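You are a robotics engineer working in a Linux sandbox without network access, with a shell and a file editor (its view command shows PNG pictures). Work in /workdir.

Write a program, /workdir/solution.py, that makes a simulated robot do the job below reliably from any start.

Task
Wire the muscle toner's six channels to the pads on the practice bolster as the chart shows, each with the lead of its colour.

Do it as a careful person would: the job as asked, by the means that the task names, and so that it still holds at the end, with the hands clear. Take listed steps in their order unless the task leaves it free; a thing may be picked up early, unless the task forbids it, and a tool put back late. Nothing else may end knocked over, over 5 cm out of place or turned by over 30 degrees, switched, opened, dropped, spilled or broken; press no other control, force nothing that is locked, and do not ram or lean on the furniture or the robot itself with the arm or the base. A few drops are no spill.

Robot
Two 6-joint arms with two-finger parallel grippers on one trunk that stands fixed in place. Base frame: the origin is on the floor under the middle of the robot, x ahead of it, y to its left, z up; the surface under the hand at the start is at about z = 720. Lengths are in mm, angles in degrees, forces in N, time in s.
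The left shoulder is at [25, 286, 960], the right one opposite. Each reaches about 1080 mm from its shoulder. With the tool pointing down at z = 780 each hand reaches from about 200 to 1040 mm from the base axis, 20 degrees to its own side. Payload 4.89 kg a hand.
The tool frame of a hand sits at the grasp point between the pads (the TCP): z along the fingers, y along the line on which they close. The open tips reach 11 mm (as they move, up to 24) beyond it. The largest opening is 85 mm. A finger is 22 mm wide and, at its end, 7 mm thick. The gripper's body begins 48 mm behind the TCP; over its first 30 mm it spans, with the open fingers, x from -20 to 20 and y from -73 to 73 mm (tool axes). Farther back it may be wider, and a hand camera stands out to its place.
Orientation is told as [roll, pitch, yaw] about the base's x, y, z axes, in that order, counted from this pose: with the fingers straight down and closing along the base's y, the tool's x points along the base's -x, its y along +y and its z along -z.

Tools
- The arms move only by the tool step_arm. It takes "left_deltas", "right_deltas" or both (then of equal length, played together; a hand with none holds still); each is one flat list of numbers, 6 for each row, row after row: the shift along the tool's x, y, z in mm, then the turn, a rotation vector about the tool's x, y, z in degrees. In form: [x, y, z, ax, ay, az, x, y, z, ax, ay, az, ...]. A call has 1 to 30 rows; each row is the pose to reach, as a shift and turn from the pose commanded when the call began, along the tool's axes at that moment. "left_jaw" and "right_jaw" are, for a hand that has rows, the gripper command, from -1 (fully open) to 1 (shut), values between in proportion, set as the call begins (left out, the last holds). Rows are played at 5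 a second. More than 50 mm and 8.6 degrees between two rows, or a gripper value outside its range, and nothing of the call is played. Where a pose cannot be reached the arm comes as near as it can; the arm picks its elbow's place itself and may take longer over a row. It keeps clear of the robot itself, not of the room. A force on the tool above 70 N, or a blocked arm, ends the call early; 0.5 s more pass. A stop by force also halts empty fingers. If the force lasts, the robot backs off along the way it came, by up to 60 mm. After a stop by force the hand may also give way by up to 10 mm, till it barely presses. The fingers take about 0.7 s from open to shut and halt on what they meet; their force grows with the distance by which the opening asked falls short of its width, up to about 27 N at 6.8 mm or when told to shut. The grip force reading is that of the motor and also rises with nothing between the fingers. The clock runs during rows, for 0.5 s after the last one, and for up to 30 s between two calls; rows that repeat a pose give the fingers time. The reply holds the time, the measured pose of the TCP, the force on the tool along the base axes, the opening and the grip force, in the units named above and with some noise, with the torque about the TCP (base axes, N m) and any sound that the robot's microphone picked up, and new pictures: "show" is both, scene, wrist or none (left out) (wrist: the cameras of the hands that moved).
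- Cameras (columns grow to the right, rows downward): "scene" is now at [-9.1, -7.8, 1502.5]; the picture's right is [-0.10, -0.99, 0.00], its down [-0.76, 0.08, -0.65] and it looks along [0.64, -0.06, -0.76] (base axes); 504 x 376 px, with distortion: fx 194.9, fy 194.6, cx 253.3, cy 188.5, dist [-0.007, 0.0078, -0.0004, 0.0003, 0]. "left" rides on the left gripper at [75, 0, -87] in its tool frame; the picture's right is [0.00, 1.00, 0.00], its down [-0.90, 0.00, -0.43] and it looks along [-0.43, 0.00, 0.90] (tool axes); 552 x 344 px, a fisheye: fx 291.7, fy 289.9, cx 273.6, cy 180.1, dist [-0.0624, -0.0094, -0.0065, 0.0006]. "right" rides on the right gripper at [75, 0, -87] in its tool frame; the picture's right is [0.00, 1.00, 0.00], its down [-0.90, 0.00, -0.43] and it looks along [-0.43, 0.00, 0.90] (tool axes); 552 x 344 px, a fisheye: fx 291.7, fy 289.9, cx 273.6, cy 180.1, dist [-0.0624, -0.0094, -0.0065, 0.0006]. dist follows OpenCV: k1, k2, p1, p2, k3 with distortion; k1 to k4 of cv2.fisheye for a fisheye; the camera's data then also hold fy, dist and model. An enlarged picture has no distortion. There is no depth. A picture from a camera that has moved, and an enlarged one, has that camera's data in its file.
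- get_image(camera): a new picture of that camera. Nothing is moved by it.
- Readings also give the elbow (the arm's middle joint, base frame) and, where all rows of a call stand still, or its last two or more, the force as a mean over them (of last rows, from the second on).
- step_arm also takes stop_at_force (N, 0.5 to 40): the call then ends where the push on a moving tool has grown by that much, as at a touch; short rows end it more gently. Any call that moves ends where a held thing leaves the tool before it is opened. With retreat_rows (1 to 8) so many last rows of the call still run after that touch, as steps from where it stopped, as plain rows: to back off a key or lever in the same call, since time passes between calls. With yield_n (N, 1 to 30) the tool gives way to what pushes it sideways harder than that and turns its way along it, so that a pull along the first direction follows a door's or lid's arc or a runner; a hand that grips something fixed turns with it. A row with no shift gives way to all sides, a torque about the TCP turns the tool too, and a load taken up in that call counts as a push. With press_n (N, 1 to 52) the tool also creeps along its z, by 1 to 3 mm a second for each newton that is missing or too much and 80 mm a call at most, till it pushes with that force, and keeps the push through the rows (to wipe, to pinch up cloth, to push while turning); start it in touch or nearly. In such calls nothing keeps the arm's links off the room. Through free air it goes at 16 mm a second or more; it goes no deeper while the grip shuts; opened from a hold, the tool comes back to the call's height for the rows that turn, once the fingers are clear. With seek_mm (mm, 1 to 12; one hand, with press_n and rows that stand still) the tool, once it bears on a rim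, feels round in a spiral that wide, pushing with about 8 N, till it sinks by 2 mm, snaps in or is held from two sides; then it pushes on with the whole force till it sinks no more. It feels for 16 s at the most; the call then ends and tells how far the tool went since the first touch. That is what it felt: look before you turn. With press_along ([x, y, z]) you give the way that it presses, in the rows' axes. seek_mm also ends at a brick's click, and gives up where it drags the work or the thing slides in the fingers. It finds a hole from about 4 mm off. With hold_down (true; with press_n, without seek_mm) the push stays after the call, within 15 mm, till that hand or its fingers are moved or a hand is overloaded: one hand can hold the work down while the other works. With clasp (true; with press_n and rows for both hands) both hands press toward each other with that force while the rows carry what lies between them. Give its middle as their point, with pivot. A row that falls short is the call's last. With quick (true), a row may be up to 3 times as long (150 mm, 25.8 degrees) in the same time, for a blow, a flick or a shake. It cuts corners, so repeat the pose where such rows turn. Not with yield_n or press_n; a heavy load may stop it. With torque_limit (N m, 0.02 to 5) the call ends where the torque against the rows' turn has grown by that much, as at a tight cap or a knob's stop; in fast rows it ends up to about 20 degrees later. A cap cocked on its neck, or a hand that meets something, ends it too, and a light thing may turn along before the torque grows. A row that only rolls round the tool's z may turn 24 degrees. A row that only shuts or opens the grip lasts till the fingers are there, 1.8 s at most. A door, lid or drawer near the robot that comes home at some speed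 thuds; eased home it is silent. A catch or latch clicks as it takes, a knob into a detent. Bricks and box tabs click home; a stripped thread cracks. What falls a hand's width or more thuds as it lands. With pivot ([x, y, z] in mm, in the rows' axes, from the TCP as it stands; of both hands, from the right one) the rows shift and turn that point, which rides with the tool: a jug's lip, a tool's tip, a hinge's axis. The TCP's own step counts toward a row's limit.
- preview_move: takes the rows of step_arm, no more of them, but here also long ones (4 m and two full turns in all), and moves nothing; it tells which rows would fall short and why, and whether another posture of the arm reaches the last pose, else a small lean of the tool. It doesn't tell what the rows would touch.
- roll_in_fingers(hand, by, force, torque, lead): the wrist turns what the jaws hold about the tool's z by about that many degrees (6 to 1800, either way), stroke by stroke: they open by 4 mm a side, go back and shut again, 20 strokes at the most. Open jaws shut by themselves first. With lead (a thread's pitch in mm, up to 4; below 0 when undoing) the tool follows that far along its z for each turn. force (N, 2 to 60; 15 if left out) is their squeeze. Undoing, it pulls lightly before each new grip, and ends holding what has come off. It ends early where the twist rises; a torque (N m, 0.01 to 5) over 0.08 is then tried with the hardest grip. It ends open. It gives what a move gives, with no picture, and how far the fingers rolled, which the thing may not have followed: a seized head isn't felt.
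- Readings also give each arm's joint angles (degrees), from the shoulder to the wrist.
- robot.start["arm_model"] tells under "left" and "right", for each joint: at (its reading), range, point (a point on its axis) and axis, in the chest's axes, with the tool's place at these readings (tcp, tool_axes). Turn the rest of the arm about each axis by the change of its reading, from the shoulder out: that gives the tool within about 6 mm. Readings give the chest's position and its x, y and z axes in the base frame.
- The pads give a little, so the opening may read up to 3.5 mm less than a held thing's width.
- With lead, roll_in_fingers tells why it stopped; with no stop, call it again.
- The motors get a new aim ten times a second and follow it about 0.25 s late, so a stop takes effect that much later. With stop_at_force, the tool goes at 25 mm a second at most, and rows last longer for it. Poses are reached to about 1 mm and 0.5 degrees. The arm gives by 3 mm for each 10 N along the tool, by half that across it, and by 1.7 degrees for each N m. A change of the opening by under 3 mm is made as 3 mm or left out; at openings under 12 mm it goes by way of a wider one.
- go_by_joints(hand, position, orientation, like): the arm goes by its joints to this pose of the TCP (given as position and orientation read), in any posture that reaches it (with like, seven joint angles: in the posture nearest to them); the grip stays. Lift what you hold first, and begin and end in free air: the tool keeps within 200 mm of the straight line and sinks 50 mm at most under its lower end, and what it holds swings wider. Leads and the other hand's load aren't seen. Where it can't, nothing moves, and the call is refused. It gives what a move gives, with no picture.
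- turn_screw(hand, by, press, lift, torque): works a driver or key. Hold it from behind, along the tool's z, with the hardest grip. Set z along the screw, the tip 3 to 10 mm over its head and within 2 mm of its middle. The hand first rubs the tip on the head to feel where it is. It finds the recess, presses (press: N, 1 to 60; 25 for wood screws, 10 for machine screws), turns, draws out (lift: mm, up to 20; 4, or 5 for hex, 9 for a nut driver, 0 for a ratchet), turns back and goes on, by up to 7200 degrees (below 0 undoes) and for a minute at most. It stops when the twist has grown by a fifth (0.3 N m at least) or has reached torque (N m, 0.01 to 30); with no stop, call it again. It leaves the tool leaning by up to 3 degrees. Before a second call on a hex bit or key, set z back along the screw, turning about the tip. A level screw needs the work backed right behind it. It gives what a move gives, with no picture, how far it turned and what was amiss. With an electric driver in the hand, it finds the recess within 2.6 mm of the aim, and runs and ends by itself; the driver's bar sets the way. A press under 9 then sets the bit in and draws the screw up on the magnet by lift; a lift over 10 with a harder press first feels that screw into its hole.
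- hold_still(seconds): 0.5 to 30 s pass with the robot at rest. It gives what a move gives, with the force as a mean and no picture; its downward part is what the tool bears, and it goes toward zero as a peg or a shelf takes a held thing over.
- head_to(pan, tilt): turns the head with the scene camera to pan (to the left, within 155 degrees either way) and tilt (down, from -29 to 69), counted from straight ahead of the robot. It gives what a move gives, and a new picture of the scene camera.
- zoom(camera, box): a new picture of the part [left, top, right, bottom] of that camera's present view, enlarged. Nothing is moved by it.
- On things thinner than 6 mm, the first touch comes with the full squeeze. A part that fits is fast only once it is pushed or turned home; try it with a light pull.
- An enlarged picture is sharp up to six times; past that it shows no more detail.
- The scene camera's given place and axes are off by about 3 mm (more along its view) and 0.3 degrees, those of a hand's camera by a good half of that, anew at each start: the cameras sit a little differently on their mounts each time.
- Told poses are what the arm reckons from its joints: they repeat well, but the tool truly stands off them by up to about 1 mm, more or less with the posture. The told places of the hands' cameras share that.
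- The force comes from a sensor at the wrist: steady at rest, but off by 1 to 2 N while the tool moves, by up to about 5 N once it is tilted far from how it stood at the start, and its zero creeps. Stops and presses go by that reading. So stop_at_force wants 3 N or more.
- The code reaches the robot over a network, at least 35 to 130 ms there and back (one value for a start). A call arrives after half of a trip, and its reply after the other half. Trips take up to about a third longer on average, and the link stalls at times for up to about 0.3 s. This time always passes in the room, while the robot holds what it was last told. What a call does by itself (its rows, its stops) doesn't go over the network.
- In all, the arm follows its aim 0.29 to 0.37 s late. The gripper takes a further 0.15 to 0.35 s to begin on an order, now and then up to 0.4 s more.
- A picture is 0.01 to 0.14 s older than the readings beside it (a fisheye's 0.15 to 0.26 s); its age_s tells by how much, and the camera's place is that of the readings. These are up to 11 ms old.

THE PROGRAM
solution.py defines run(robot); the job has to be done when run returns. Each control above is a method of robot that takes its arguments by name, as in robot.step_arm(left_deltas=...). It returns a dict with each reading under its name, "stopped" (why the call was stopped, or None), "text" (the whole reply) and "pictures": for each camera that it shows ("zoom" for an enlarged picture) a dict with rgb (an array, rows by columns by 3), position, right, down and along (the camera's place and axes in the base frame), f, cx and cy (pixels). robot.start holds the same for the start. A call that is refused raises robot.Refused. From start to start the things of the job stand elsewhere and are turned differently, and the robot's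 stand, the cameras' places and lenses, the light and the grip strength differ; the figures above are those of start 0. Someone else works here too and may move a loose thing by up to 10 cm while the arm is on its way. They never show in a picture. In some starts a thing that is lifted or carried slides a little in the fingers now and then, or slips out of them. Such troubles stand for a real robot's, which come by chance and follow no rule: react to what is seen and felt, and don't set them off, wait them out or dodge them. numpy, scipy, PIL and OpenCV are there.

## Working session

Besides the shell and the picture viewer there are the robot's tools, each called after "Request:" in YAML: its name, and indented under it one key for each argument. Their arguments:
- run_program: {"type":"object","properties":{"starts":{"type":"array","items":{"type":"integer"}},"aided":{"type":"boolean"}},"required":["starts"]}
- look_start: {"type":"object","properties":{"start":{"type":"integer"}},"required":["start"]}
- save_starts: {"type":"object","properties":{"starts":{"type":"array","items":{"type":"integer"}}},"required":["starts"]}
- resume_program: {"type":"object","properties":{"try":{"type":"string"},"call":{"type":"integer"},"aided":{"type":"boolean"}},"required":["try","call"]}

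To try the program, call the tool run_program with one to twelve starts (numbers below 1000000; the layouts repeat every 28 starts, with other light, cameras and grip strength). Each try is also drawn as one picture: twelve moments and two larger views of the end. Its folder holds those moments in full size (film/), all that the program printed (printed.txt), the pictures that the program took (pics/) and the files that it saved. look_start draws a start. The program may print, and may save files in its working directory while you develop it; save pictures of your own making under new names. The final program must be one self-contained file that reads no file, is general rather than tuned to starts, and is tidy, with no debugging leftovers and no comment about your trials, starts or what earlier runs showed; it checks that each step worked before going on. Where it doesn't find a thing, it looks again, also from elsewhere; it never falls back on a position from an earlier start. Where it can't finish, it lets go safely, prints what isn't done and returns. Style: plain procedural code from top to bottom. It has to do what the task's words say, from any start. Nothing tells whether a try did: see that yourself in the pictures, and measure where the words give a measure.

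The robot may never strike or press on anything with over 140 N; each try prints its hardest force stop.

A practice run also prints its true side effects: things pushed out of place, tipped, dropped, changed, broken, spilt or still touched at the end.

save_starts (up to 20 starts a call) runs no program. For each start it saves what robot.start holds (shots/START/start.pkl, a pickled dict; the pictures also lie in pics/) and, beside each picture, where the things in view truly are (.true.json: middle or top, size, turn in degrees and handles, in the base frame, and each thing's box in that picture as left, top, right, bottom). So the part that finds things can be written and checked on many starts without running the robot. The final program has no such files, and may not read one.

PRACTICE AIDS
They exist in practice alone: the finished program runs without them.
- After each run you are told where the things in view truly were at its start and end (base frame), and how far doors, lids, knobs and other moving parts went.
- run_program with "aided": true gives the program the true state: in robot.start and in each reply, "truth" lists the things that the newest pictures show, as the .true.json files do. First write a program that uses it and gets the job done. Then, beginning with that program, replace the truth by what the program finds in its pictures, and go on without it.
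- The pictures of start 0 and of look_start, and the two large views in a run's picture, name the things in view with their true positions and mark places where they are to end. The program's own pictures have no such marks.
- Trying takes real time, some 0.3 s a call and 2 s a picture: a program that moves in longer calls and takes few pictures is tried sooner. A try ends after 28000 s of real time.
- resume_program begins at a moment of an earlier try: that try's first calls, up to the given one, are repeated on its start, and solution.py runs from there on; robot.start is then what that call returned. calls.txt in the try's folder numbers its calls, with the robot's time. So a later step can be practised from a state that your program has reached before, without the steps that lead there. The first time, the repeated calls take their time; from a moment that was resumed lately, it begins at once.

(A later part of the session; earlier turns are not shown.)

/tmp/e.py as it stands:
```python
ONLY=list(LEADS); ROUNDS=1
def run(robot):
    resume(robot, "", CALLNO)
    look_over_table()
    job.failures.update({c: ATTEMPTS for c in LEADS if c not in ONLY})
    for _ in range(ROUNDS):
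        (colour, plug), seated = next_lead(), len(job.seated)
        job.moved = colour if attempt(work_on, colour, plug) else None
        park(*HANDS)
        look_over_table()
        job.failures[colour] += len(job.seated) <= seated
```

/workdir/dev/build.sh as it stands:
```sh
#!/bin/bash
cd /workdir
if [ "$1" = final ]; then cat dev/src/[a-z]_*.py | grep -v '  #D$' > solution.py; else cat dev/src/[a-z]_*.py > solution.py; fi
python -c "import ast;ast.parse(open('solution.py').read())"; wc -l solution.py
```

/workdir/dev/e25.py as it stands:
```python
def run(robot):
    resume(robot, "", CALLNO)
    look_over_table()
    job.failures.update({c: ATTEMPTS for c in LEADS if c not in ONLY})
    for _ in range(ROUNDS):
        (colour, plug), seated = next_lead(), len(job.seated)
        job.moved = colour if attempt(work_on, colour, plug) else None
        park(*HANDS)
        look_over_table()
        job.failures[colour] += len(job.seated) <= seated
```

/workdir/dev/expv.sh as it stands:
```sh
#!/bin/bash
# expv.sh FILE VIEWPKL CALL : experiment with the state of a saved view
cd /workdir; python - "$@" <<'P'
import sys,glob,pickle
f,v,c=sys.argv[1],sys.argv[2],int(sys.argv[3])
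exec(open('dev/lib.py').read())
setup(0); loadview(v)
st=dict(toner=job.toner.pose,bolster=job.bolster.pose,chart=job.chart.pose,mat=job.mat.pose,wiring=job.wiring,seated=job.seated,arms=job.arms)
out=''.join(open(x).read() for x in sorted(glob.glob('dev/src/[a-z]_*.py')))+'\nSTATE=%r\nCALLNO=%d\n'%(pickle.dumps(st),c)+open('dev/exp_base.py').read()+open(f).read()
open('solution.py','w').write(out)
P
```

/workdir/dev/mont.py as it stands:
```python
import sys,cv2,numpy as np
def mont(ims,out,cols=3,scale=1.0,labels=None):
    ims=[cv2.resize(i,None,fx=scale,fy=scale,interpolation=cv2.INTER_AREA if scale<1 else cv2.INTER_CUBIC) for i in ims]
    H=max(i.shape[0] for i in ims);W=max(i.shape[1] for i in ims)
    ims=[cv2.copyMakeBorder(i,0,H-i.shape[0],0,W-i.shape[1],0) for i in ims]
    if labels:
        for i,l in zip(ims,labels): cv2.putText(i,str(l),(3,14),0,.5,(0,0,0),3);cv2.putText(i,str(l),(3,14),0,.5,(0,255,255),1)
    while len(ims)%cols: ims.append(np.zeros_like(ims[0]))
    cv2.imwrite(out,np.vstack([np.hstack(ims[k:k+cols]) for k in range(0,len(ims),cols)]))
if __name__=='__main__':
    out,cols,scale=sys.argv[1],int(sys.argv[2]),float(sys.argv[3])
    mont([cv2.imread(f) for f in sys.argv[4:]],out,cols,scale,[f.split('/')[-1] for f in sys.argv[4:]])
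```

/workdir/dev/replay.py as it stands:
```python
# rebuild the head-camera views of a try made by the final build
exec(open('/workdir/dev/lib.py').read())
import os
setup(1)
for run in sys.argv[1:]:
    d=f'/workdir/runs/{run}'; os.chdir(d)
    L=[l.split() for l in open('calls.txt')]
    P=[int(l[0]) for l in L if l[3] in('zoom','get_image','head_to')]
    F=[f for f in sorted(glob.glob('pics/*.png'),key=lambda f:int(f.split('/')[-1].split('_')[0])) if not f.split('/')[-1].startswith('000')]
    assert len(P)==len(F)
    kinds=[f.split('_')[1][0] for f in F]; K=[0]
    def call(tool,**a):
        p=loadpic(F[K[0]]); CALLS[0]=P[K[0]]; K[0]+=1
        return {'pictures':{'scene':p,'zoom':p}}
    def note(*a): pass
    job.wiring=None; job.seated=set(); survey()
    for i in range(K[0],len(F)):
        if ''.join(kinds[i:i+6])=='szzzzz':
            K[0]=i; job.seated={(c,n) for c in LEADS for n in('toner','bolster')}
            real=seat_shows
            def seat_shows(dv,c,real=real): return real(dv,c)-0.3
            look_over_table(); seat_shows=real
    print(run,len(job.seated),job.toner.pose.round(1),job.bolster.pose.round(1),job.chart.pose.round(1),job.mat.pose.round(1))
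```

```bash
cd /workdir; cut -c1-300 runs/077_start47659/log.txt; cat runs/077_start47659/printed.txt; ls runs/076_start47659/view*
```

```text
268#126 fit toner [944.1, 233.3, -46.8] by [0.0, 0.0, 0.0] score 0.5
268#126 fit bolster [709.3, 5.8, -46.6] by [0.0, 0.0, 0.0] score 0.65
268#126 fit chart [981.1, -130.4, -47.1] by [0.3, 0.0, 0.0] score 0.47
268#126 seats [10.0, 10.0]
268#126   plug red [208.0, 282.0] 144.0 score 0.85 clutter 0.07 pieces 3.0 take [0.0, 1.0] cost 15.59 5.31
268#126   plug red [268.0, 288.0] 144.0 score 0.83 clutter 0.27 pieces 3.0 take [0.0, 1.0] cost 15.59 11.93
268#126   plug blue [268.0, 369.0] 168.0 score 0.82 clutter 0.24 pieces 2.0 take [0.0, 1.0] cost 12.7 11.05
268#126   plug blue [211.0, 388.0] 168.0 score 0.8 clutter 0.0 pieces 2.0 take [0.0, 1.0] cost 12.7 3.44
268#126   plug yellow [242.0, 186.0] 164.0 score 0.85 clutter 0.0 pieces 4.0 take [0.0, 1.0] cost 171.0 3.62
268#126   plug yellow [179.0, 196.0] 164.0 score 0.84 clutter 0.0 pieces 4.0 take [0.0, 1.0] cost 171.0 3.01
268#126   plug purple [71.0, 231.0] 144.0 score 0.89 clutter 0.0 pieces 3.0 take [1.0, 1.0] cost 197.0 -1.26
268#126   plug purple [10.0, 219.0] 144.0 score 0.89 clutter 0.0 pieces 3.0 take [1.0, 1.0] cost 197.0 -1.86
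268#126   plug orange [180.0, 322.0] 156.0 score 0.87 clutter 0.0 pieces 2.0 take [0.0, 1.0] cost 26.18 2.87
268#126   plug orange [115.0, 319.0] 152.0 score 0.85 clutter 0.0 pieces 2.0 take [1.0, 1.0] cost 26.18 -0.67
278#127   move right [558.0, -411.0, 859.0] off [0.1, 0.6, 1.1] [-0.0, 0.0, 173.0] F [-0.2, 0.3, 0.4] w 20.7 j7 172.1 
279#128   move right [558.0, -411.0, 809.0] off [0.3, -0.9, -0.3] [-0.0, 0.0, 173.0] F [-0.1, 0.4, 0.3] w 20.7 j7 171.9 
279#129 close blue [618.4, -437.8, 168.0, 8.9] [565.2, -408.4, 164.0, 8.6]
279#129 clutter [0.0, 0.0, 0.0, 0.0, 0.0]
282#130   move right [570.0, -410.0, 764.0] off [0.0, 0.2, 0.1] [0.0, 0.0, 174.0] F [0.2, 0.5, 0.7] w 20.7 j7 172.2 
284#131   move right [570.0, -410.0, 750.0] off [0.0, 0.2, 0.0] [-0.0, 0.0, 174.0] F [0.1, 0.5, 0.4] w 20.7 j7 171.5 
285#132   shift right [0.0, 0.0, 0.0] at [570.0, -409.6, 749.4] F [-0.1, 0.3, 0.3] w 16.0 
286#133   shift right [-0.0, -0.0, -11.4] at [570.2, -409.3, 744.3] F [-0.2, 0.5, 1.2] w 16.0 stopped in row 4 (right hand): the force on the tool changed by as much as was asked; the commanded pose now l
287#134   shift right [0.0, 0.0, 1.5] at [569.8, -409.3, 745.2] F [-0.2, 0.4, 0.3] w 16.0 
289#135   shift right [0.0, 0.0, 0.0] at [569.8, -409.3, 745.2] F [0.0, 0.3, 0.3] w 12.5 
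289#135 PICK right blue along -5.0 raised 0.3 width 12.5 offset [-4.7, -0.0, 18.9]
291#136   move right [570.0, -409.0, 775.0] off [0.2, -0.1, 0.2] [-0.0, 0.0, 174.0] F [0.5, 0.4, 0.2] w 12.5 j7 171.5 
297#137   move right [483.0, -308.0, 784.0] off [-0.3, -0.3, 0.5] [0.0, -0.0, -175.0] F [0.2, 0.1, 0.2] w 12.5 j7 172.0 
298#138   move right [483.0, -308.0, 761.0] off [-0.1, 0.0, -0.5] [0.0, 0.0, -175.0] F [0.3, -0.1, 0.5] w 12.5 j7 172.0 
300#139   shift right [-0.0, -0.0, -20.0] at [483.2, -308.7, 745.0] F [-0.1, 0.4, 1.7] w 12.5 stopped in row 4 (right hand): the force on the tool changed by as much as was asked; the commanded pose now l
302#140   shift right [0.0, 0.0, 0.0] at [483.1, -308.7, 745.0] F [-0.2, 0.2, 0.5] w 23.8 
303#141   shift right [-0.2, 0.1, 85.0] at [483.0, -308.6, 830.4] F [-0.3, 0.0, 0.0] w 23.8 
304#142   shift right [-0.4, 0.1, 100.0] at [482.8, -308.9, 930.3] F [0.0, 0.1, -0.3] w 23.8 
306#143   move right [400.0, -560.0, 980.0] off [-1.5, 0.6, -1.0] [-0.0, 0.0, -160.0] F [0.4, 0.4, 0.1] w 23.8 j7 116.1 
306#149 fit toner [944.1, 233.3, -46.8] by [0.0, 0.0, 0.0] score 0.51
306#149 fit bolster [709.3, 5.8, -46.6] by [0.0, 0.0, 0.0] score 0.65
306#149 fit chart [980.8, -130.4, -47.1] by [-0.3, 0.0, 0.0] score 0.47
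306#149 seats [10.0, 10.0]
runs/076_start47659/view_012.pkl
runs/076_start47659/view_077.pkl
runs/076_start47659/view_1008.pkl
runs/076_start47659/view_1051.pkl
runs/076_start47659/view_119.pkl
runs/076_start47659/view_142.pkl
runs/076_start47659/view_171.pkl
runs/076_start47659/view_196.pkl
runs/076_start47659/view_261.pkl
runs/076_start47659/view_304.pkl
runs/076_start47659/view_342.pkl
runs/076_start47659/view_364.pkl
runs/076_start47659/view_414.pkl
runs/076_start47659/view_460.pkl
runs/076_start47659/view_522.pkl
runs/076_start47659/view_567.pkl
runs/076_start47659/view_593.pkl
runs/076_start47659/view_630.pkl
runs/076_start47659/view_656.pkl
runs/076_start47659/view_678.pkl
runs/076_start47659/view_704.pkl
runs/076_start47659/view_741.pkl
runs/076_start47659/view_760.pkl
runs/076_start47659/view_785.pkl
runs/076_start47659/view_816.pkl
runs/076_start47659/view_822.pkl
runs/076_start47659/view_866.pkl
runs/076_start47659/view_912.pkl
runs/076_start47659/view_934.pkl
runs/076_start47659/view_953.pkl
```

```bash
cd /workdir; pkill -f replay.py; (echo 'ONLY=list(LEADS); ROUNDS=2'; cat dev/e25.py; echo 'def plug_in(device): raise SystemExit') > /tmp/e.py; dev/expv.sh /tmp/e.py runs/076_start47659/view_119.pkl 119; python -m py_compile solution.py
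```

```text
(no output)
```

Request:
resume_program:
  try: "076_start47659"
  call: 119

```text
start 47659: the program ran to its end; ended at 412 s after 62 calls; force stops 0; side effects: toner blue lead a is still touched; picture: runs/078_start47659/film.png
truly, at the start (base frame, mm): red toner lead middle [802.0, -453.0, 723.0]; red toner plug middle [642.0, -334.0, 726.0], turned 52.0 degrees; red toner plug middle [678.0, -383.0, 726.0], turned 58.0 degrees; blue toner lead middle [755.0, -476.0, 724.0]; blue toner plug middle [565.0, -411.0, 726.0], turned 69.0 degrees; blue toner plug middle [618.0, -441.0, 727.0], turned 65.0 degrees; yellow toner lead middle [866.0, -331.0, 724.0]; yellow toner plug middle [683.0, -255.0, 726.0], turned 72.0 degrees; yellow toner plug middle [734.0, -293.0, 726.0], turned 72.0 degrees; green toner lead middle [634.0, -417.0, 722.0]; green toner plug middle [486.0, -282.0, 726.0], turned 51.0 degrees; green toner plug middle [517.0, -336.0, 726.0], turned 51.0 degrees; purple toner lead middle [702.0, -275.0, 723.0]; purple toner plug middle [551.0, -147.0, 726.0], turned 53.0 degrees; purple toner plug middle [586.0, -200.0, 726.0], turned 53.0 degrees; orange toner lead middle [727.0, -384.0, 724.0]
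truly, at the end (base frame, mm): red toner lead middle [803.0, -447.0, 722.0]; red toner plug middle [642.0, -332.0, 726.0], turned 61.0 degrees; red toner plug middle [685.0, -366.0, 726.0], turned 56.0 degrees; blue toner lead middle [737.0, 192.0, 744.0]; blue toner plug middle [962.0, 304.0, 792.0], turned -136.0 degrees; blue toner plug middle [518.0, -25.0, 726.0], turned 142.0 degrees; yellow toner lead middle [866.0, -331.0, 724.0]; yellow toner plug middle [683.0, -255.0, 726.0], turned 72.0 degrees; yellow toner plug middle [734.0, -293.0, 726.0], turned 72.0 degrees; green toner lead middle [760.0, 180.0, 734.0]; green toner plug middle [917.0, 229.0, 756.0], turned -137.0 degrees; green toner plug middle [749.0, 65.0, 776.0], turned -136.0 degrees; purple toner lead middle [702.0, -275.0, 723.0]; purple toner plug middle [551.0, -147.0, 726.0], turned 53.0 degrees; purple toner plug middle [586.0, -200.0, 726.0], turned 53.0 degrees; orange toner lead middle [726.0, -376.0, 724.0]
```

```bash
cd /workdir; sed -n '36,200p' runs/078_start47659/log.txt | grep -v "  plug" | cut -c1-260; cat runs/078_start47659/printed.txt; dev/build.sh final; grep -n "#D\|note(\|shot(" solution.py; python -m pyflakes solution.py 2>/dev/null; wc solution.py
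```

```text
306#149 fit chart [980.8, -130.4, -47.1] by [-0.3, 0.0, 0.0] score 0.47
306#149 seats [10.0, 10.0]
317#150   move left [467.0, -309.0, 859.0] off [-1.4, -0.1, 0.1] [-0.0, 0.0, 176.0] F [0.4, 0.3, -0.2] w 20.7 j7 -132.3 
318#151   move left [467.0, -309.0, 809.0] off [1.2, 0.2, 0.2] [0.0, 0.0, 176.0] F [0.0, 0.1, 0.6] w 20.7 j7 -132.5 
318#152 close blue [480.8, -305.9, 176.0, 9.0] [526.3, -415.8, 148.0, 8.8]
318#152 clutter [0.0, 0.0, 0.0, 0.0, 0.0]
322#153   move left [486.0, -306.0, 764.0] off [-0.1, 0.1, 0.0] [0.0, -0.0, 176.0] F [0.0, 0.5, 0.4] w 20.7 j7 -133.5 
323#154   move left [486.0, -306.0, 750.0] off [-0.0, -0.3, 0.0] [-0.0, -0.0, 176.0] F [-0.5, 0.2, 0.3] w 20.7 j7 -133.4 
325#155   shift left [0.0, 0.0, 0.0] at [485.7, -306.6, 749.5] F [-0.4, 0.3, 0.4] w 16.0 
326#156   shift left [-0.0, -0.0, -11.5] at [485.5, -306.6, 744.1] F [0.4, 0.3, 1.2] w 15.6 stopped in row 4 (left hand): the force on the tool changed by as much as was asked; the commanded pose now li
327#157   shift left [0.0, 0.0, 1.5] at [485.4, -306.8, 745.2] F [0.3, 0.5, 0.5] w 16.0 
329#158   shift left [0.0, 0.0, 0.0] at [485.4, -306.8, 745.3] F [0.1, 0.5, 0.6] w 12.1 
329#158 PICK left blue along -5.0 raised 0.1 width 12.1 offset [-4.7, -0.0, 19.2]
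331#159   move left [485.0, -307.0, 775.0] off [-0.2, 0.4, 0.0] [-0.0, -0.0, 176.0] F [-0.5, 0.3, -0.2] w 12.1 j7 -133.9 
331#159 PIN orange orange:1584 [427.3, 205.6, 6.0]
335#160   move left [485.0, -240.0, 795.0] off [-0.8, -0.5, -0.2] [-0.0, -0.0, 176.0] F [0.3, -0.2, 0.1] w 12.1 j7 -137.0 
341#161   move right [886.0, -422.0, 858.0] off [-0.1, 0.2, 0.1] [15.0, 0.0, 46.0] F [0.3, 0.1, 0.9] w 20.7 j7 -58.2 
342#162   move right [886.0, -422.0, 808.0] off [-0.1, -0.1, 8.8] [15.0, 0.0, 45.0] F [0.1, 0.4, 0.8] w 20.7 j7 -57.6 right hand out of reach, approached as far as the arm can: row 2 (row 2: the arm would meet the other arm; sho
342#163 PIN at [-5.0, 4.0, 0.0]
344#164   move right [849.0, -442.0, 762.0] off [-0.5, 0.3, 0.5] [0.0, -0.0, 45.0] F [0.4, 0.8, 0.5] w 0.0 j7 -56.8 
346#165   shift right [-0.0, -0.0, -28.0] at [849.2, -441.7, 747.5] F [0.4, 0.0, 1.8] w 0.0 stopped in row 5 (right hand): the force on the tool changed by as much as was asked; the commanded pose now l
346#165 touch [0.7, 0.3, 0.5]
348#166   shift right [0.0, 0.0, 0.0] at [849.6, -441.7, 747.0] F [-3.2, 0.4, 14.0] w 0.0 
354#167   move left [562.0, -143.0, 859.0] off [-0.1, -0.3, 0.1] [-0.0, -0.0, 176.0] F [-0.7, -0.2, 0.0] w 12.1 j7 -145.9 
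368#168   move left [562.0, -143.0, 1189.0] off [0.1, 1.0, 0.3] [-0.0, -0.0, 176.0] F [0.2, -0.1, -0.4] w 12.1 j7 -145.9 
378#170   move left [547.0, -139.0, 1407.0] off [0.4, 0.1, 0.5] [-30.0, 1.0, 43.0] F [0.4, -0.4, 0.9] w 12.1 j7 81.3 
378#170 lay blue spot [-71.9, 299.0, 0.0]
382#171   move left [471.0, -110.0, 1388.0] off [-0.4, 0.5, 0.2] [-20.0, 2.0, 43.0] F [0.1, -0.7, 0.6] w 12.1 j7 83.0 
384#172   shift right [-0.4, -0.4, 100.0] at [848.4, -442.0, 841.1] F [0.2, 0.0, 0.0] w 0.0 
390#173   move right [400.0, -560.0, 980.0] off [-0.9, 0.8, -1.3] [0.0, 0.0, -160.0] F [0.4, 0.3, 0.1] w 0.0 j7 116.3 
395#174   move left [479.0, -105.0, 1357.0] off [0.4, -0.6, -0.2] [-15.0, 1.0, 43.0] F [0.2, -0.1, 0.7] w 12.1 j7 82.3 
398#175   move left [580.0, -9.0, 1299.0] off [-0.9, 0.6, -0.5] [-5.0, -0.0, 43.0] F [0.2, -0.8, 0.7] w 12.1 j7 70.9 
403#176   move left [930.0, 335.0, 865.0] off [0.4, 1.4, 1.3] [0.0, -0.0, 43.0] F [0.0, 0.2, -0.3] w 12.1 j7 39.9 
406#177   move left [921.0, 285.0, 855.0] off [-0.3, -0.2, -0.3] [10.0, -0.0, -46.0] F [0.1, -0.1, 0.7] w 12.5 j7 -44.8 
406#178 refit toner [938.6, 234.6, -46.8] by [-5.5, 1.2, -0.1] score 0.47 0.47
412#179   move left [953.0, 308.0, 810.0] off [-0.3, -0.2, 0.4] [10.0, 0.0, -47.0] F [0.8, 0.3, 0.1] w 12.1 j7 -46.9 
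412#181 TAIL blue [-107.0, 156.0, 79.0, 91.0, 9.0] 0.0
1543 solution.py
 1543  9717 74195 solution.py
```

```bash
cd /workdir; cp solution.py dev/final_v4.py; cp -r dev/src dev/src_v11; python - <<'P'
import random
used=[25,26,27,99,80,729876,78964,585385,494111,215265,77319,608238,816447,566245,131608,629487,161453,408232,769816,47659]
L={u%28 for u in used}; print(sorted(L), sorted(set(range(28))-L))
random.seed(5)
rest=sorted(set(range(28))-L); random.shuffle(rest)
print([l+28*random.randrange(100,35000) for l in [11,19,3]+rest[:7]])
P
```

```text
[0, 1, 3, 4, 5, 8, 11, 12, 15, 17, 19, 20, 22, 23, 24, 25, 26, 27] [2, 6, 7, 9, 10, 13, 14, 16, 18, 21]
[97955, 290631, 210535, 685027, 863529, 455258, 701486, 189914, 460336, 26866]
```

Request:
run_program:
  starts: [77319,629487,97955,290631,210535,685027,863529,455258,701486,189914,460336,26866]

```text
start 77319: the program ran to its end; ended at 1464 s after 664 calls; force stops 0; side effects: none; picture: runs/079_start77319/film.png
truly, at the start (base frame, mm): red toner lead middle [815.0, -329.0, 724.0]; red toner plug middle [657.0, -204.0, 726.0], turned 51.0 degrees; red toner plug middle [696.0, -253.0, 726.0], turned 48.0 degrees; blue toner lead middle [665.0, -290.0, 724.0]; blue toner plug middle [515.0, -164.0, 726.0], turned 57.0 degrees; blue toner plug middle [542.0, -210.0, 726.0], turned 54.0 degrees; yellow toner lead middle [860.0, -268.0, 722.0]; yellow toner plug middle [712.0, -130.0, 726.0], turned 50.0 degrees; yellow toner plug middle [744.0, -185.0, 726.0], turned 49.0 degrees; green toner lead middle [665.0, -323.0, 722.0]; green toner plug middle [491.0, -224.0, 726.0], turned 56.0 degrees; green toner plug middle [534.0, -268.0, 726.0], turned 63.0 degrees; purple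 toner lead middle [764.0, -229.0, 723.0]; purple toner plug middle [622.0, -84.0, 726.0], turned 47.0 degrees; purple toner plug middle [655.0, -144.0, 726.0], turned 47.0 degrees; orange toner lead middle [708.0, -219.0, 723.0]
truly, at the end (base frame, mm): red toner lead middle [816.0, 358.0, 739.0]; red toner plug middle [719.0, 165.0, 776.0], turned -130.0 degrees; blue toner lead middle [820.0, 349.0, 733.0]; blue toner plug middle [1027.0, 391.0, 756.0], turned -138.0 degrees; blue toner plug middle [777.0, 236.0, 776.0], turned -130.0 degrees; yellow toner lead middle [741.0, 311.0, 740.0]; yellow toner plug middle [993.0, 364.0, 756.0], turned -138.0 degrees; yellow toner plug middle [659.0, 95.0, 776.0], turned -130.0 degrees; green toner lead middle [784.0, 316.0, 747.0]; green toner plug middle [963.0, 334.0, 756.0], turned -139.0 degrees; green toner plug middle [748.0, 201.0, 776.0], turned -130.0 degrees; purple toner lead middle [690.0, 265.0, 742.0]; purple toner plug middle [930.0, 306.0, 756.0], turned -139.0 degrees; purple toner plug middle [629.0, 60.0, 776.0], turned -130.0 degrees; orange toner lead middle [685.0, 304.0, 721.0]; orange toner plug middle [899.0, 276.0, 756.0], turned 42.0 degrees
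All six channels are wired as the chart shows.

start 629487: the program ran to its end; ended at 1453 s after 662 calls; force stops 0; side effects: none; picture: runs/079_start629487/film.png
truly, at the start (base frame, mm): red toner lead middle [722.0, -262.0, 722.0]; red toner plug middle [577.0, -122.0, 726.0], turned 49.0 degrees; red toner plug middle [609.0, -177.0, 726.0], turned 49.0 degrees; blue toner lead middle [622.0, -207.0, 725.0]; blue toner plug middle [449.0, -116.0, 726.0], turned 65.0 degrees; blue toner plug middle [494.0, -161.0, 726.0], turned 64.0 degrees; yellow toner lead middle [790.0, -214.0, 722.0]; yellow toner plug middle [652.0, -63.0, 726.0], turned 45.0 degrees; yellow toner plug middle [691.0, -118.0, 726.0], turned 41.0 degrees; green toner lead middle [686.0, -350.0, 722.0]; green toner plug middle [527.0, -234.0, 726.0], turned 55.0 degrees; green toner plug middle [559.0, -281.0, 726.0], turned 58.0 degrees; purple toner lead middle [729.0, -216.0, 725.0]; purple toner plug middle [589.0, -77.0, 726.0], turned -124.0 degrees; purple toner plug middle [613.0, -132.0, 726.0], turned -126.0 degrees; orange toner lead middle [691.0, -292.0, 723.0]
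truly, at the end (base frame, mm): red toner lead middle [758.0, 429.0, 730.0]; red toner plug middle [686.0, 204.0, 776.0], turned -135.0 degrees; red toner plug middle [1000.0, 466.0, 756.0], turned -136.0 degrees; blue toner lead middle [775.0, 372.0, 734.0]; blue toner plug middle [749.0, 270.0, 776.0], turned -134.0 degrees; yellow toner lead middle [688.0, 359.0, 734.0]; yellow toner plug middle [937.0, 407.0, 756.0], turned -137.0 degrees; yellow toner plug middle [621.0, 138.0, 776.0], turned -134.0 degrees; green toner lead middle [728.0, 348.0, 747.0]; green toner plug middle [717.0, 237.0, 776.0], turned -134.0 degrees; purple toner lead middle [630.0, 312.0, 739.0]; purple toner plug middle [874.0, 348.0, 756.0], turned 44.0 degrees; purple toner plug middle [589.0, 105.0, 776.0], turned 46.0 degrees; orange toner lead middle [666.0, 281.0, 747.0]; orange toner plug middle [843.0, 318.0, 756.0], turned -137.0 degrees; orange toner plug middle [653.0, 171.0, 776.0], turned -134.0 degrees
Setback: the red lead did not come between the fingers.
All six channels are wired as the chart shows.

start 97955: the program ran to its end; ended at 1401 s after 618 calls; force stops 0; side effects: none; picture: runs/079_start97955/film.png
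truly, at the start (base frame, mm): red toner lead middle [814.0, -329.0, 724.0]; red toner plug middle [657.0, -205.0, 726.0], turned 51.0 degrees; red toner plug middle [696.0, -254.0, 726.0], turned 48.0 degrees; blue toner lead middle [665.0, -290.0, 724.0]; blue toner plug middle [515.0, -164.0, 726.0], turned 57.0 degrees; blue toner plug middle [542.0, -210.0, 726.0], turned 54.0 degrees; yellow toner lead middle [860.0, -268.0, 722.0]; yellow toner plug middle [712.0, -131.0, 726.0], turned 50.0 degrees; yellow toner plug middle [744.0, -185.0, 726.0], turned 49.0 degrees; green toner lead middle [664.0, -323.0, 722.0]; green toner plug middle [491.0, -224.0, 726.0], turned 56.0 degrees; green toner plug middle [534.0, -268.0, 726.0], turned 63.0 degrees; purple toner lead middle [764.0, -230.0, 723.0]; purple toner plug middle [622.0, -84.0, 726.0], turned 47.0 degrees; purple toner plug middle [655.0, -144.0, 726.0], turned 47.0 degrees; orange toner lead middle [708.0, -219.0, 723.0]
truly, at the end (base frame, mm): red toner lead middle [807.0, 357.0, 739.0]; red toner plug middle [718.0, 165.0, 776.0], turned -130.0 degrees; blue toner lead middle [816.0, 351.0, 733.0]; blue toner plug middle [778.0, 235.0, 776.0], turned -130.0 degrees; yellow toner lead middle [725.0, 313.0, 733.0]; yellow toner plug middle [659.0, 95.0, 776.0], turned -129.0 degrees; green toner lead middle [781.0, 312.0, 748.0]; green toner plug middle [953.0, 333.0, 756.0], turned -135.0 degrees; green toner plug middle [749.0, 200.0, 776.0], turned -130.0 degrees; purple toner lead middle [677.0, 274.0, 739.0]; purple toner plug middle [922.0, 303.0, 756.0], turned -135.0 degrees; purple toner plug middle [629.0, 60.0, 776.0], turned -131.0 degrees; orange toner lead middle [668.0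, 286.0, 728.0]; orange toner plug middle [891.0, 273.0, 756.0], turned 45.0 degrees; orange toner plug middle [689.0, 130.0, 776.0], turned 50.0 degrees
All six channels are wired as the chart shows.

start 290631: the program ran to its end; ended at 1361 s after 648 calls; force stops 0; side effects: none; picture: runs/079_start290631/film.png
truly, at the start (base frame, mm): red toner lead middle [722.0, -262.0, 722.0]; red toner plug middle [577.0, -122.0, 726.0], turned 49.0 degrees; red toner plug middle [609.0, -177.0, 726.0], turned 49.0 degrees; blue toner lead middle [622.0, -208.0, 725.0]; blue toner plug middle [449.0, -116.0, 726.0], turned 65.0 degrees; blue toner plug middle [493.0, -162.0, 726.0], turned 64.0 degrees; yellow toner lead middle [789.0, -214.0, 722.0]; yellow toner plug middle [652.0, -63.0, 726.0], turned 45.0 degrees; yellow toner plug middle [691.0, -119.0, 726.0], turned 41.0 degrees; green toner lead middle [686.0, -351.0, 722.0]; green toner plug middle [526.0, -234.0, 726.0], turned 55.0 degrees; green toner plug middle [559.0, -281.0, 726.0], turned 58.0 degrees; purple toner lead middle [728.0, -216.0, 725.0]; purple toner plug middle [589.0, -77.0, 726.0], turned -124.0 degrees; purple toner plug middle [613.0, -132.0, 726.0], turned -126.0 degrees; orange toner lead middle [691.0, -292.0, 723.0]
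truly, at the end (base frame, mm): red toner lead middle [760.0, 429.0, 731.0]; red toner plug middle [686.0, 204.0, 776.0], turned -135.0 degrees; red toner plug middle [1002.0, 465.0, 756.0], turned -137.0 degrees; blue toner lead middle [803.0, 384.0, 735.0]; blue toner plug middle [971.0, 435.0, 756.0], turned -137.0 degrees; blue toner plug middle [750.0, 269.0, 776.0], turned -134.0 degrees; yellow toner lead middle [692.0, 358.0, 732.0]; yellow toner plug middle [940.0, 406.0, 756.0], turned -137.0 degrees; yellow toner plug middle [621.0, 138.0, 776.0], turned -133.0 degrees; green toner lead middle [728.0, 335.0, 733.0]; green toner plug middle [907.0, 377.0, 756.0], turned -137.0 degrees; green toner plug middle [717.0, 237.0, 776.0], turned -134.0 degrees; purple toner lead middle [632.0, 314.0, 733.0]; purple toner plug middle [875.0, 348.0, 756.0], turned 43.0 degrees; purple toner plug middle [589.0, 105.0, 776.0], turned 45.0 degrees; orange toner lead middle [665.0, 263.0, 764.0]
All six channels are wired as the chart shows.

start 210535: the program ran to its end; ended at 1676 s after 752 calls; force stops 0; side effects: none; picture: runs/079_start210535/film.png
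truly, at the start (base frame, mm): red toner lead middle [802.0, -453.0, 723.0]; red toner plug middle [642.0, -334.0, 726.0], turned 52.0 degrees; red toner plug middle [678.0, -383.0, 726.0], turned 58.0 degrees; blue toner lead middle [755.0, -476.0, 724.0]; blue toner plug middle [565.0, -411.0, 726.0], turned 69.0 degrees; blue toner plug middle [618.0, -441.0, 727.0], turned 65.0 degrees; yellow toner lead middle [866.0, -331.0, 724.0]; yellow toner plug middle [683.0, -255.0, 726.0], turned 72.0 degrees; yellow toner plug middle [734.0, -293.0, 726.0], turned 72.0 degrees; green toner lead middle [634.0, -417.0, 722.0]; green toner plug middle [486.0, -282.0, 726.0], turned 51.0 degrees; green toner plug middle [517.0, -336.0, 726.0], turned 51.0 degrees; purple toner lead middle [702.0, -275.0, 723.0]; purple toner plug middle [551.0, -147.0, 726.0], turned 53.0 degrees; purple toner plug middle [586.0, -200.0, 726.0], turned 53.0 degrees; orange toner lead middle [727.0, -384.0, 724.0]
truly, at the end (base frame, mm): red toner lead middle [800.0, 238.0, 738.0]; red toner plug middle [716.0, 34.0, 776.0], turned -136.0 degrees; blue toner lead middle [764.0, 276.0, 731.0]; blue toner plug middle [782.0, 98.0, 776.0], turned 42.0 degrees; yellow toner lead middle [761.0, 174.0, 753.0]; yellow toner plug middle [649.0, -29.0, 776.0], turned -135.0 degrees; green toner lead middle [760.0, 181.0, 734.0]; green toner plug middle [919.0, 228.0, 756.0], turned -137.0 degrees; green toner plug middle [749.0, 65.0, 776.0], turned -136.0 degrees; purple toner lead middle [704.0, 128.0, 763.0]; purple toner plug middle [887.0, 199.0, 756.0], turned -137.0 degrees; purple toner plug middle [615.0, -60.0, 776.0], turned -136.0 degrees; orange toner lead middle [664.0,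 160.0, 740.0]; orange toner plug middle [856.0, 170.0, 756.0], turned -137.0 degrees; orange toner plug middle [682.0, 3.0, 776.0], turned -137.0 degrees
Setback: the left hand was held up on its way.
All six channels are wired as the chart shows.

start 685027: the program ran to its end; ended at 1393 s after 616 calls; force stops 0; side effects: none; picture: runs/079_start685027/film.png
truly, at the start (base frame, mm): red toner lead middle [679.0, -149.0, 722.0]; red toner plug middle [558.0, 11.0, 726.0], turned 35.0 degrees; red toner plug middle [576.0, -50.0, 726.0], turned 35.0 degrees; blue toner lead middle [690.0, -283.0, 723.0]; blue toner plug middle [565.0, -133.0, 726.0], turned 36.0 degrees; blue toner plug middle [582.0, -183.0, 726.0], turned 44.0 degrees; yellow toner lead middle [811.0, -188.0, 724.0]; yellow toner plug middle [682.0, -24.0, 726.0], turned 43.0 degrees; yellow toner plug middle [727.0, -92.0, 726.0], turned 25.0 degrees; green toner lead middle [598.0, -263.0, 722.0]; green toner plug middle [493.0, -91.0, 726.0], turned 34.0 degrees; green toner plug middle [509.0, -153.0, 726.0], turned 34.0 degrees; purple toner lead middle [764.0, -173.0, 722.0]; purple toner plug middle [619.0, -37.0, 726.0], turned 41.0 degrees; purple toner plug middle [649.0, -89.0, 726.0], turned 50.0 degrees; orange toner lead middle [755.0, -293.0, 723.0]
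truly, at the end (base frame, mm): red toner lead middle [820.0, 396.0, 734.0]; red toner plug middle [749.0, 210.0, 776.0], turned -135.0 degrees; blue toner lead middle [833.0, 410.0, 748.0]; blue toner plug middle [814.0, 275.0, 776.0], turned -134.0 degrees; yellow toner lead middle [728.0, 374.0, 740.0]; yellow toner plug middle [684.0, 145.0, 776.0], turned -134.0 degrees; green toner lead middle [778.0, 347.0, 737.0]; green toner plug middle [781.0, 243.0, 776.0], turned -135.0 degrees; purple toner lead middle [690.0, 315.0, 741.0]; purple toner plug middle [652.0, 112.0, 776.0], turned -135.0 degrees; orange toner lead middle [725.0, 300.0, 741.0]; orange toner plug middle [869.0, 337.0, 756.0], turned -135.0 degrees; orange toner plug middle [716.0, 177.0, 776.0], turned -134.0 degrees
All six channels are wired as the chart shows.

start 863529: the program ran to its end; ended at 1359 s after 617 calls; force stops 0; side effects: none; picture: runs/079_start863529/film.png
truly, at the start (base frame, mm): red toner lead middle [685.0, -246.0, 724.0]; red toner plug middle [585.0, -71.0, 726.0], turned 32.0 degrees; red toner plug middle [603.0, -132.0, 726.0], turned 36.0 degrees; blue toner lead middle [669.0, -321.0, 723.0]; blue toner plug middle [534.0, -174.0, 726.0], turned 44.0 degrees; blue toner plug middle [560.0, -229.0, 726.0], turned 45.0 degrees; yellow toner lead middle [838.0, -220.0, 722.0]; yellow toner plug middle [679.0, -95.0, 726.0], turned 55.0 degrees; yellow toner plug middle [716.0, -147.0, 726.0], turned 55.0 degrees; green toner lead middle [588.0, -300.0, 722.0]; green toner plug middle [436.0, -171.0, 726.0], turned 65.0 degrees; green toner plug middle [481.0, -215.0, 726.0], turned 65.0 degrees; purple toner lead middle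 [791.0, -292.0, 722.0]; purple toner plug middle [657.0, -142.0, 726.0], turned 45.0 degrees; purple toner plug middle [684.0, -200.0, 726.0], turned 45.0 degrees; orange toner lead middle [749.0, -312.0, 726.0]
truly, at the end (base frame, mm): red toner lead middle [803.0, 340.0, 745.0]; red toner plug middle [735.0, 145.0, 776.0], turned 49.0 degrees; blue toner lead middle [822.0, 344.0, 745.0]; blue toner plug middle [795.0, 215.0, 776.0], turned -130.0 degrees; yellow toner lead middle [754.0, 282.0, 755.0]; yellow toner plug middle [674.0, 76.0, 776.0], turned -131.0 degrees; green toner lead middle [777.0, 287.0, 735.0]; green toner plug middle [765.0, 180.0, 776.0], turned -130.0 degrees; purple toner lead middle [681.0, 262.0, 740.0]; purple toner plug middle [921.0, 305.0, 756.0], turned -137.0 degrees; purple toner plug middle [645.0, 41.0, 776.0], turned -131.0 degrees; orange toner lead middle [712.0, 227.0, 737.0]; orange toner plug middle [890.0, 277.0, 756.0], turned 43.0 degrees; orange toner plug middle [705.0, 110.0, 776.0], turned 50.0 degrees
All six channels are wired as the chart shows.

start 455258: the program ran to its end; ended at 1371 s after 618 calls; force stops 0; side effects: none; picture: runs/079_start455258/film.png
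truly, at the start (base frame, mm): red toner lead middle [781.0, -330.0, 722.0]; red toner plug middle [642.0, -185.0, 726.0], turned 47.0 degrees; red toner plug middle [671.0, -241.0, 726.0], turned 47.0 degrees; blue toner lead middle [724.0, -381.0, 722.0]; blue toner plug middle [578.0, -242.0, 726.0], turned 49.0 degrees; blue toner plug middle [610.0, -297.0, 726.0], turned 49.0 degrees; yellow toner lead middle [821.0, -203.0, 722.0]; yellow toner plug middle [662.0, -79.0, 726.0], turned 55.0 degrees; yellow toner plug middle [699.0, -131.0, 726.0], turned 55.0 degrees; green toner lead middle [577.0, -276.0, 722.0]; green toner plug middle [433.0, -148.0, 726.0], turned 75.0 degrees; green toner plug middle [485.0, -184.0, 726.0], turned 75.0 degrees; purple toner lead middle [675.0, -175.0, 722.0]; purple toner plug middle [532.0, -32.0, 726.0], turned 48.0 degrees; purple toner plug middle [563.0, -88.0, 726.0], turned 48.0 degrees; orange toner lead middle [682.0, -279.0, 722.0]
truly, at the end (base frame, mm): red toner lead middle [809.0, 372.0, 740.0]; red toner plug middle [699.0, 187.0, 776.0], turned -137.0 degrees; blue toner lead middle [826.0, 365.0, 735.0]; blue toner plug middle [766.0, 250.0, 776.0], turned -136.0 degrees; yellow toner lead middle [731.0, 337.0, 743.0]; yellow toner plug middle [631.0, 124.0, 776.0], turned -137.0 degrees; green toner lead middle [759.0, 317.0, 734.0]; green toner plug middle [732.0, 218.0, 776.0], turned -137.0 degrees; purple toner lead middle [685.0, 274.0, 757.0]; purple toner plug middle [910.0, 322.0, 756.0], turned -141.0 degrees; purple toner plug middle [597.0, 93.0, 776.0], turned -137.0 degrees; orange toner lead middle [678.0, 288.0, 734.0]; orange toner plug middle [876.0, 296.0, 756.0], turned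 -141.0 degrees; orange toner plug middle [665.0, 155.0, 776.0], turned -137.0 degrees
All six channels are wired as the chart shows.

start 701486: the program ran to its end; ended at 1465 s after 647 calls; force stops 0; side effects: none; picture: runs/079_start701486/film.png
truly, at the start (base frame, mm): red toner lead middle [737.0, -153.0, 723.0]; red toner plug middle [596.0, -12.0, 726.0], turned 45.0 degrees; red toner plug middle [624.0, -66.0, 726.0], turned 46.0 degrees; blue toner lead middle [713.0, -257.0, 725.0]; blue toner plug middle [568.0, -135.0, 726.0], turned -137.0 degrees; blue toner plug middle [586.0, -176.0, 726.0], turned -124.0 degrees; yellow toner lead middle [825.0, -161.0, 722.0]; yellow toner plug middle [676.0, -25.0, 726.0], turned 51.0 degrees; yellow toner plug middle [708.0, -80.0, 726.0], turned 51.0 degrees; green toner lead middle [617.0, -257.0, 722.0]; green toner plug middle [485.0, -105.0, 726.0], turned 51.0 degrees; green toner plug middle [518.0, -159.0, 726.0], turned 51.0 degrees; purple toner lead middle [791.0, -195.0, 723.0]; purple toner plug middle [653.0, -54.0, 726.0], turned 53.0 degrees; purple toner plug middle [676.0, -105.0, 726.0], turned 46.0 degrees; orange toner lead middle [725.0, -253.0, 723.0]
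truly, at the end (base frame, mm): red toner lead middle [818.0, 403.0, 745.0]; red toner plug middle [755.0, 198.0, 776.0], turned -135.0 degrees; blue toner lead middle [778.0, 448.0, 727.0]; blue toner plug middle [985.0, 463.0, 756.0], turned 44.0 degrees; blue toner plug middle [822.0, 262.0, 776.0], turned 44.0 degrees; yellow toner lead middle [746.0, 361.0, 747.0]; yellow toner plug middle [953.0, 434.0, 756.0], turned -136.0 degrees; yellow toner plug middle [690.0, 134.0, 776.0], turned -135.0 degrees; green toner lead middle [787.0, 348.0, 737.0]; green toner plug middle [923.0, 404.0, 756.0], turned -136.0 degrees; green toner plug middle [788.0, 231.0, 776.0], turned -136.0 degrees; purple toner lead middle [680.0, 334.0, 735.0]; purple toner plug middle [892.0, 373.0, 756.0], turned -136.0 degrees; purple toner plug middle [656.0, 102.0, 776.0], turned -136.0 degrees; orange toner lead middle [678.0, 362.0, 722.0]; orange toner plug middle [722.0, 166.0, 776.0], turned -136.0 degrees
All six channels are wired as the chart shows.

start 189914: the program ran to its end; ended at 1481 s after 657 calls; force stops 0; side effects: none; picture: runs/079_start189914/film.png
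truly, at the start (base frame, mm): red toner lead middle [717.0, -263.0, 722.0]; red toner plug middle [581.0, -114.0, 726.0], turned 45.0 degrees; red toner plug middle [609.0, -171.0, 726.0], turned 45.0 degrees; blue toner lead middle [655.0, -323.0, 723.0]; blue toner plug middle [519.0, -172.0, 726.0], turned 47.0 degrees; blue toner plug middle [550.0, -232.0, 727.0], turned 44.0 degrees; yellow toner lead middle [785.0, -198.0, 723.0]; yellow toner plug middle [645.0, -52.0, 726.0], turned 44.0 degrees; yellow toner plug middle [675.0, -112.0, 726.0], turned 49.0 degrees; green toner lead middle [624.0, -299.0, 724.0]; green toner plug middle [463.0, -180.0, 726.0], turned 53.0 degrees; green toner plug middle [498.0, -232.0, 726.0], turned 54.0 degrees; purple toner lead middle [763.0, -210.0, 725.0]; purple toner plug middle [599.0, -94.0, 726.0], turned -128.0 degrees; purple toner plug middle [635.0, -153.0, 728.0], turned -111.0 degrees; orange toner lead middle [687.0, -293.0, 722.0]
truly, at the end (base frame, mm): red toner lead middle [795.0, 384.0, 733.0]; red toner plug middle [999.0, 475.0, 756.0], turned -139.0 degrees; red toner plug middle [711.0, 178.0, 776.0], turned -135.0 degrees; blue toner lead middle [792.0, 402.0, 736.0]; blue toner plug middle [967.0, 446.0, 756.0], turned -139.0 degrees; blue toner plug middle [776.0, 243.0, 776.0], turned -135.0 degrees; yellow toner lead middle [726.0, 338.0, 739.0]; yellow toner plug middle [934.0, 419.0, 756.0], turned -139.0 degrees; yellow toner plug middle [647.0, 113.0, 776.0], turned -135.0 degrees; green toner lead middle [735.0, 347.0, 744.0]; green toner plug middle [902.0, 390.0, 756.0], turned -139.0 degrees; green toner plug middle [744.0, 210.0, 776.0], turned -134.0 degrees; purple toner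 lead middle [642.0, 311.0, 730.0]; purple toner plug middle [869.0, 362.0, 756.0], turned 41.0 degrees; purple toner plug middle [614.0, 80.0, 776.0], turned 45.0 degrees; orange toner lead middle [629.0, 320.0, 738.0]
All six channels are wired as the chart shows.

start 460336: the program ran to its end; ended at 1453 s after 640 calls; force stops 0; side effects: none; picture: runs/079_start460336/film.png
truly, at the start (base frame, mm): red toner lead middle [700.0, 17.0, 722.0]; red toner plug middle [503.0, 58.0, 726.0], turned 81.0 degrees; red toner plug middle [559.0, 28.0, 726.0], turned 81.0 degrees; blue toner lead middle [648.0, -248.0, 723.0]; blue toner plug middle [519.0, -92.0, 726.0], turned 44.0 degrees; blue toner plug middle [549.0, -150.0, 726.0], turned 45.0 degrees; yellow toner lead middle [799.0, -153.0, 723.0]; yellow toner plug middle [664.0, -2.0, 726.0], turned 44.0 degrees; yellow toner plug middle [691.0, -62.0, 726.0], turned 41.0 degrees; green toner lead middle [622.0, -260.0, 723.0]; green toner plug middle [466.0, -139.0, 726.0], turned 57.0 degrees; green toner plug middle [495.0, -186.0, 726.0], turned 54.0 degrees; purple toner lead middle [811.0, -207.0, 723.0]; purple toner plug middle [652.0, -76.0, 726.0], turned 53.0 degrees; purple toner plug middle [697.0, -136.0, 726.0], turned 38.0 degrees; orange toner lead middle [732.0, -240.0, 722.0]
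truly, at the end (base frame, mm): red toner lead middle [798.0, 431.0, 731.0]; red toner plug middle [1014.0, 488.0, 756.0], turned -133.0 degrees; red toner plug middle [701.0, 259.0, 776.0], turned -137.0 degrees; blue toner lead middle [788.0, 418.0, 740.0]; blue toner plug middle [985.0, 455.0, 756.0], turned -133.0 degrees; blue toner plug middle [767.0, 323.0, 776.0], turned -136.0 degrees; yellow toner lead middle [697.0, 391.0, 735.0]; yellow toner plug middle [955.0, 425.0, 756.0], turned -133.0 degrees; yellow toner plug middle [633.0, 196.0, 776.0], turned -135.0 degrees; green toner lead middle [762.0, 396.0, 751.0]; green toner plug middle [926.0, 393.0, 756.0], turned -134.0 degrees; green toner plug middle [734.0, 290.0, 776.0], turned -136.0 degrees; purple toner lead middle [651.0, 366.0, 743.0]; purple toner plug middle [895.0, 363.0, 756.0], turned -133.0 degrees; purple toner plug middle [599.0, 165.0, 776.0], turned -137.0 degrees; orange toner lead middle [667.0, 318.0, 742.0]
All six channels are wired as the chart shows.

start 26866: the program ran to its end; ended at 1359 s after 621 calls; force stops 0; side effects: none; picture: runs/079_start26866/film.png
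truly, at the start (base frame, mm): red toner lead middle [726.0, -269.0, 722.0]; red toner plug middle [598.0, -114.0, 726.0], turned 42.0 degrees; red toner plug middle [622.0, -172.0, 726.0], turned 42.0 degrees; blue toner lead middle [703.0, -356.0, 722.0]; blue toner plug middle [561.0, -215.0, 726.0], turned 48.0 degrees; blue toner plug middle [590.0, -268.0, 726.0], turned 49.0 degrees; yellow toner lead middle [815.0, -200.0, 722.0]; yellow toner plug middle [659.0, -73.0, 726.0], turned 54.0 degrees; yellow toner plug middle [695.0, -126.0, 726.0], turned 54.0 degrees; green toner lead middle [573.0, -248.0, 724.0]; green toner plug middle [494.0, -80.0, 726.0], turned 64.0 degrees; green toner plug middle [538.0, -126.0, 726.0], turned 63.0 degrees; purple toner lead middle [767.0, -241.0, 722.0]; purple toner plug middle [631.0, -92.0, 726.0], turned 45.0 degrees; purple toner plug middle [659.0, -150.0, 726.0], turned 45.0 degrees; orange toner lead middle [735.0, -316.0, 725.0]
truly, at the end (base frame, mm): red toner lead middle [828.0, 345.0, 747.0]; red toner plug middle [747.0, 142.0, 776.0], turned -134.0 degrees; blue toner lead middle [858.0, 353.0, 740.0]; blue toner plug middle [812.0, 207.0, 776.0], turned -134.0 degrees; yellow toner lead middle [759.0, 303.0, 735.0]; yellow toner plug middle [682.0, 77.0, 776.0], turned -134.0 degrees; green toner lead middle [816.0, 312.0, 738.0]; green toner plug middle [778.0, 175.0, 776.0], turned -135.0 degrees; purple toner lead middle [709.0, 252.0, 745.0]; purple toner plug middle [649.0, 45.0, 776.0], turned -135.0 degrees; orange toner lead middle [678.0, 284.0, 723.0]; orange toner plug middle [886.0, 284.0, 756.0], turned 43.0 degrees; orange toner plug middle [715.0, 109.0, 776.0], turned 45.0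 degrees
All six channels are wired as the chart shows.
```

```bash
cd /workdir; cat dev/ends.py; python dev/ends.py v/e1.png 079_start77319 079_start629487 079_start97955 079_start290631 079_start210535 079_start685027; python dev/ends.py v/e2.png 079_start863529 079_start455258 079_start701486 079_start189914 079_start460336 079_start26866; ls -la v/e1.png v/e2.png
```

```text
import sys,glob,cv2
sys.path.insert(0,'/workdir/dev')
from mont import mont
ims=[];lab=[]
for r in sys.argv[2:]:
    F=sorted(glob.glob(f'/workdir/runs/{r}/pics/*zoom.png'),key=lambda f:int(f.split('/')[-1].split('_')[0]))
    for f in (F[-4],F[-3]): ims.append(cv2.imread(f)); lab.append(r)
mont(ims,sys.argv[1],4,0.9,lab)
-rw-r--r-- 1 agent agent 2971204 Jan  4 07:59 v/e1.png
-rw-r--r-- 1 agent agent 3021051 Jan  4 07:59 v/e2.png
```

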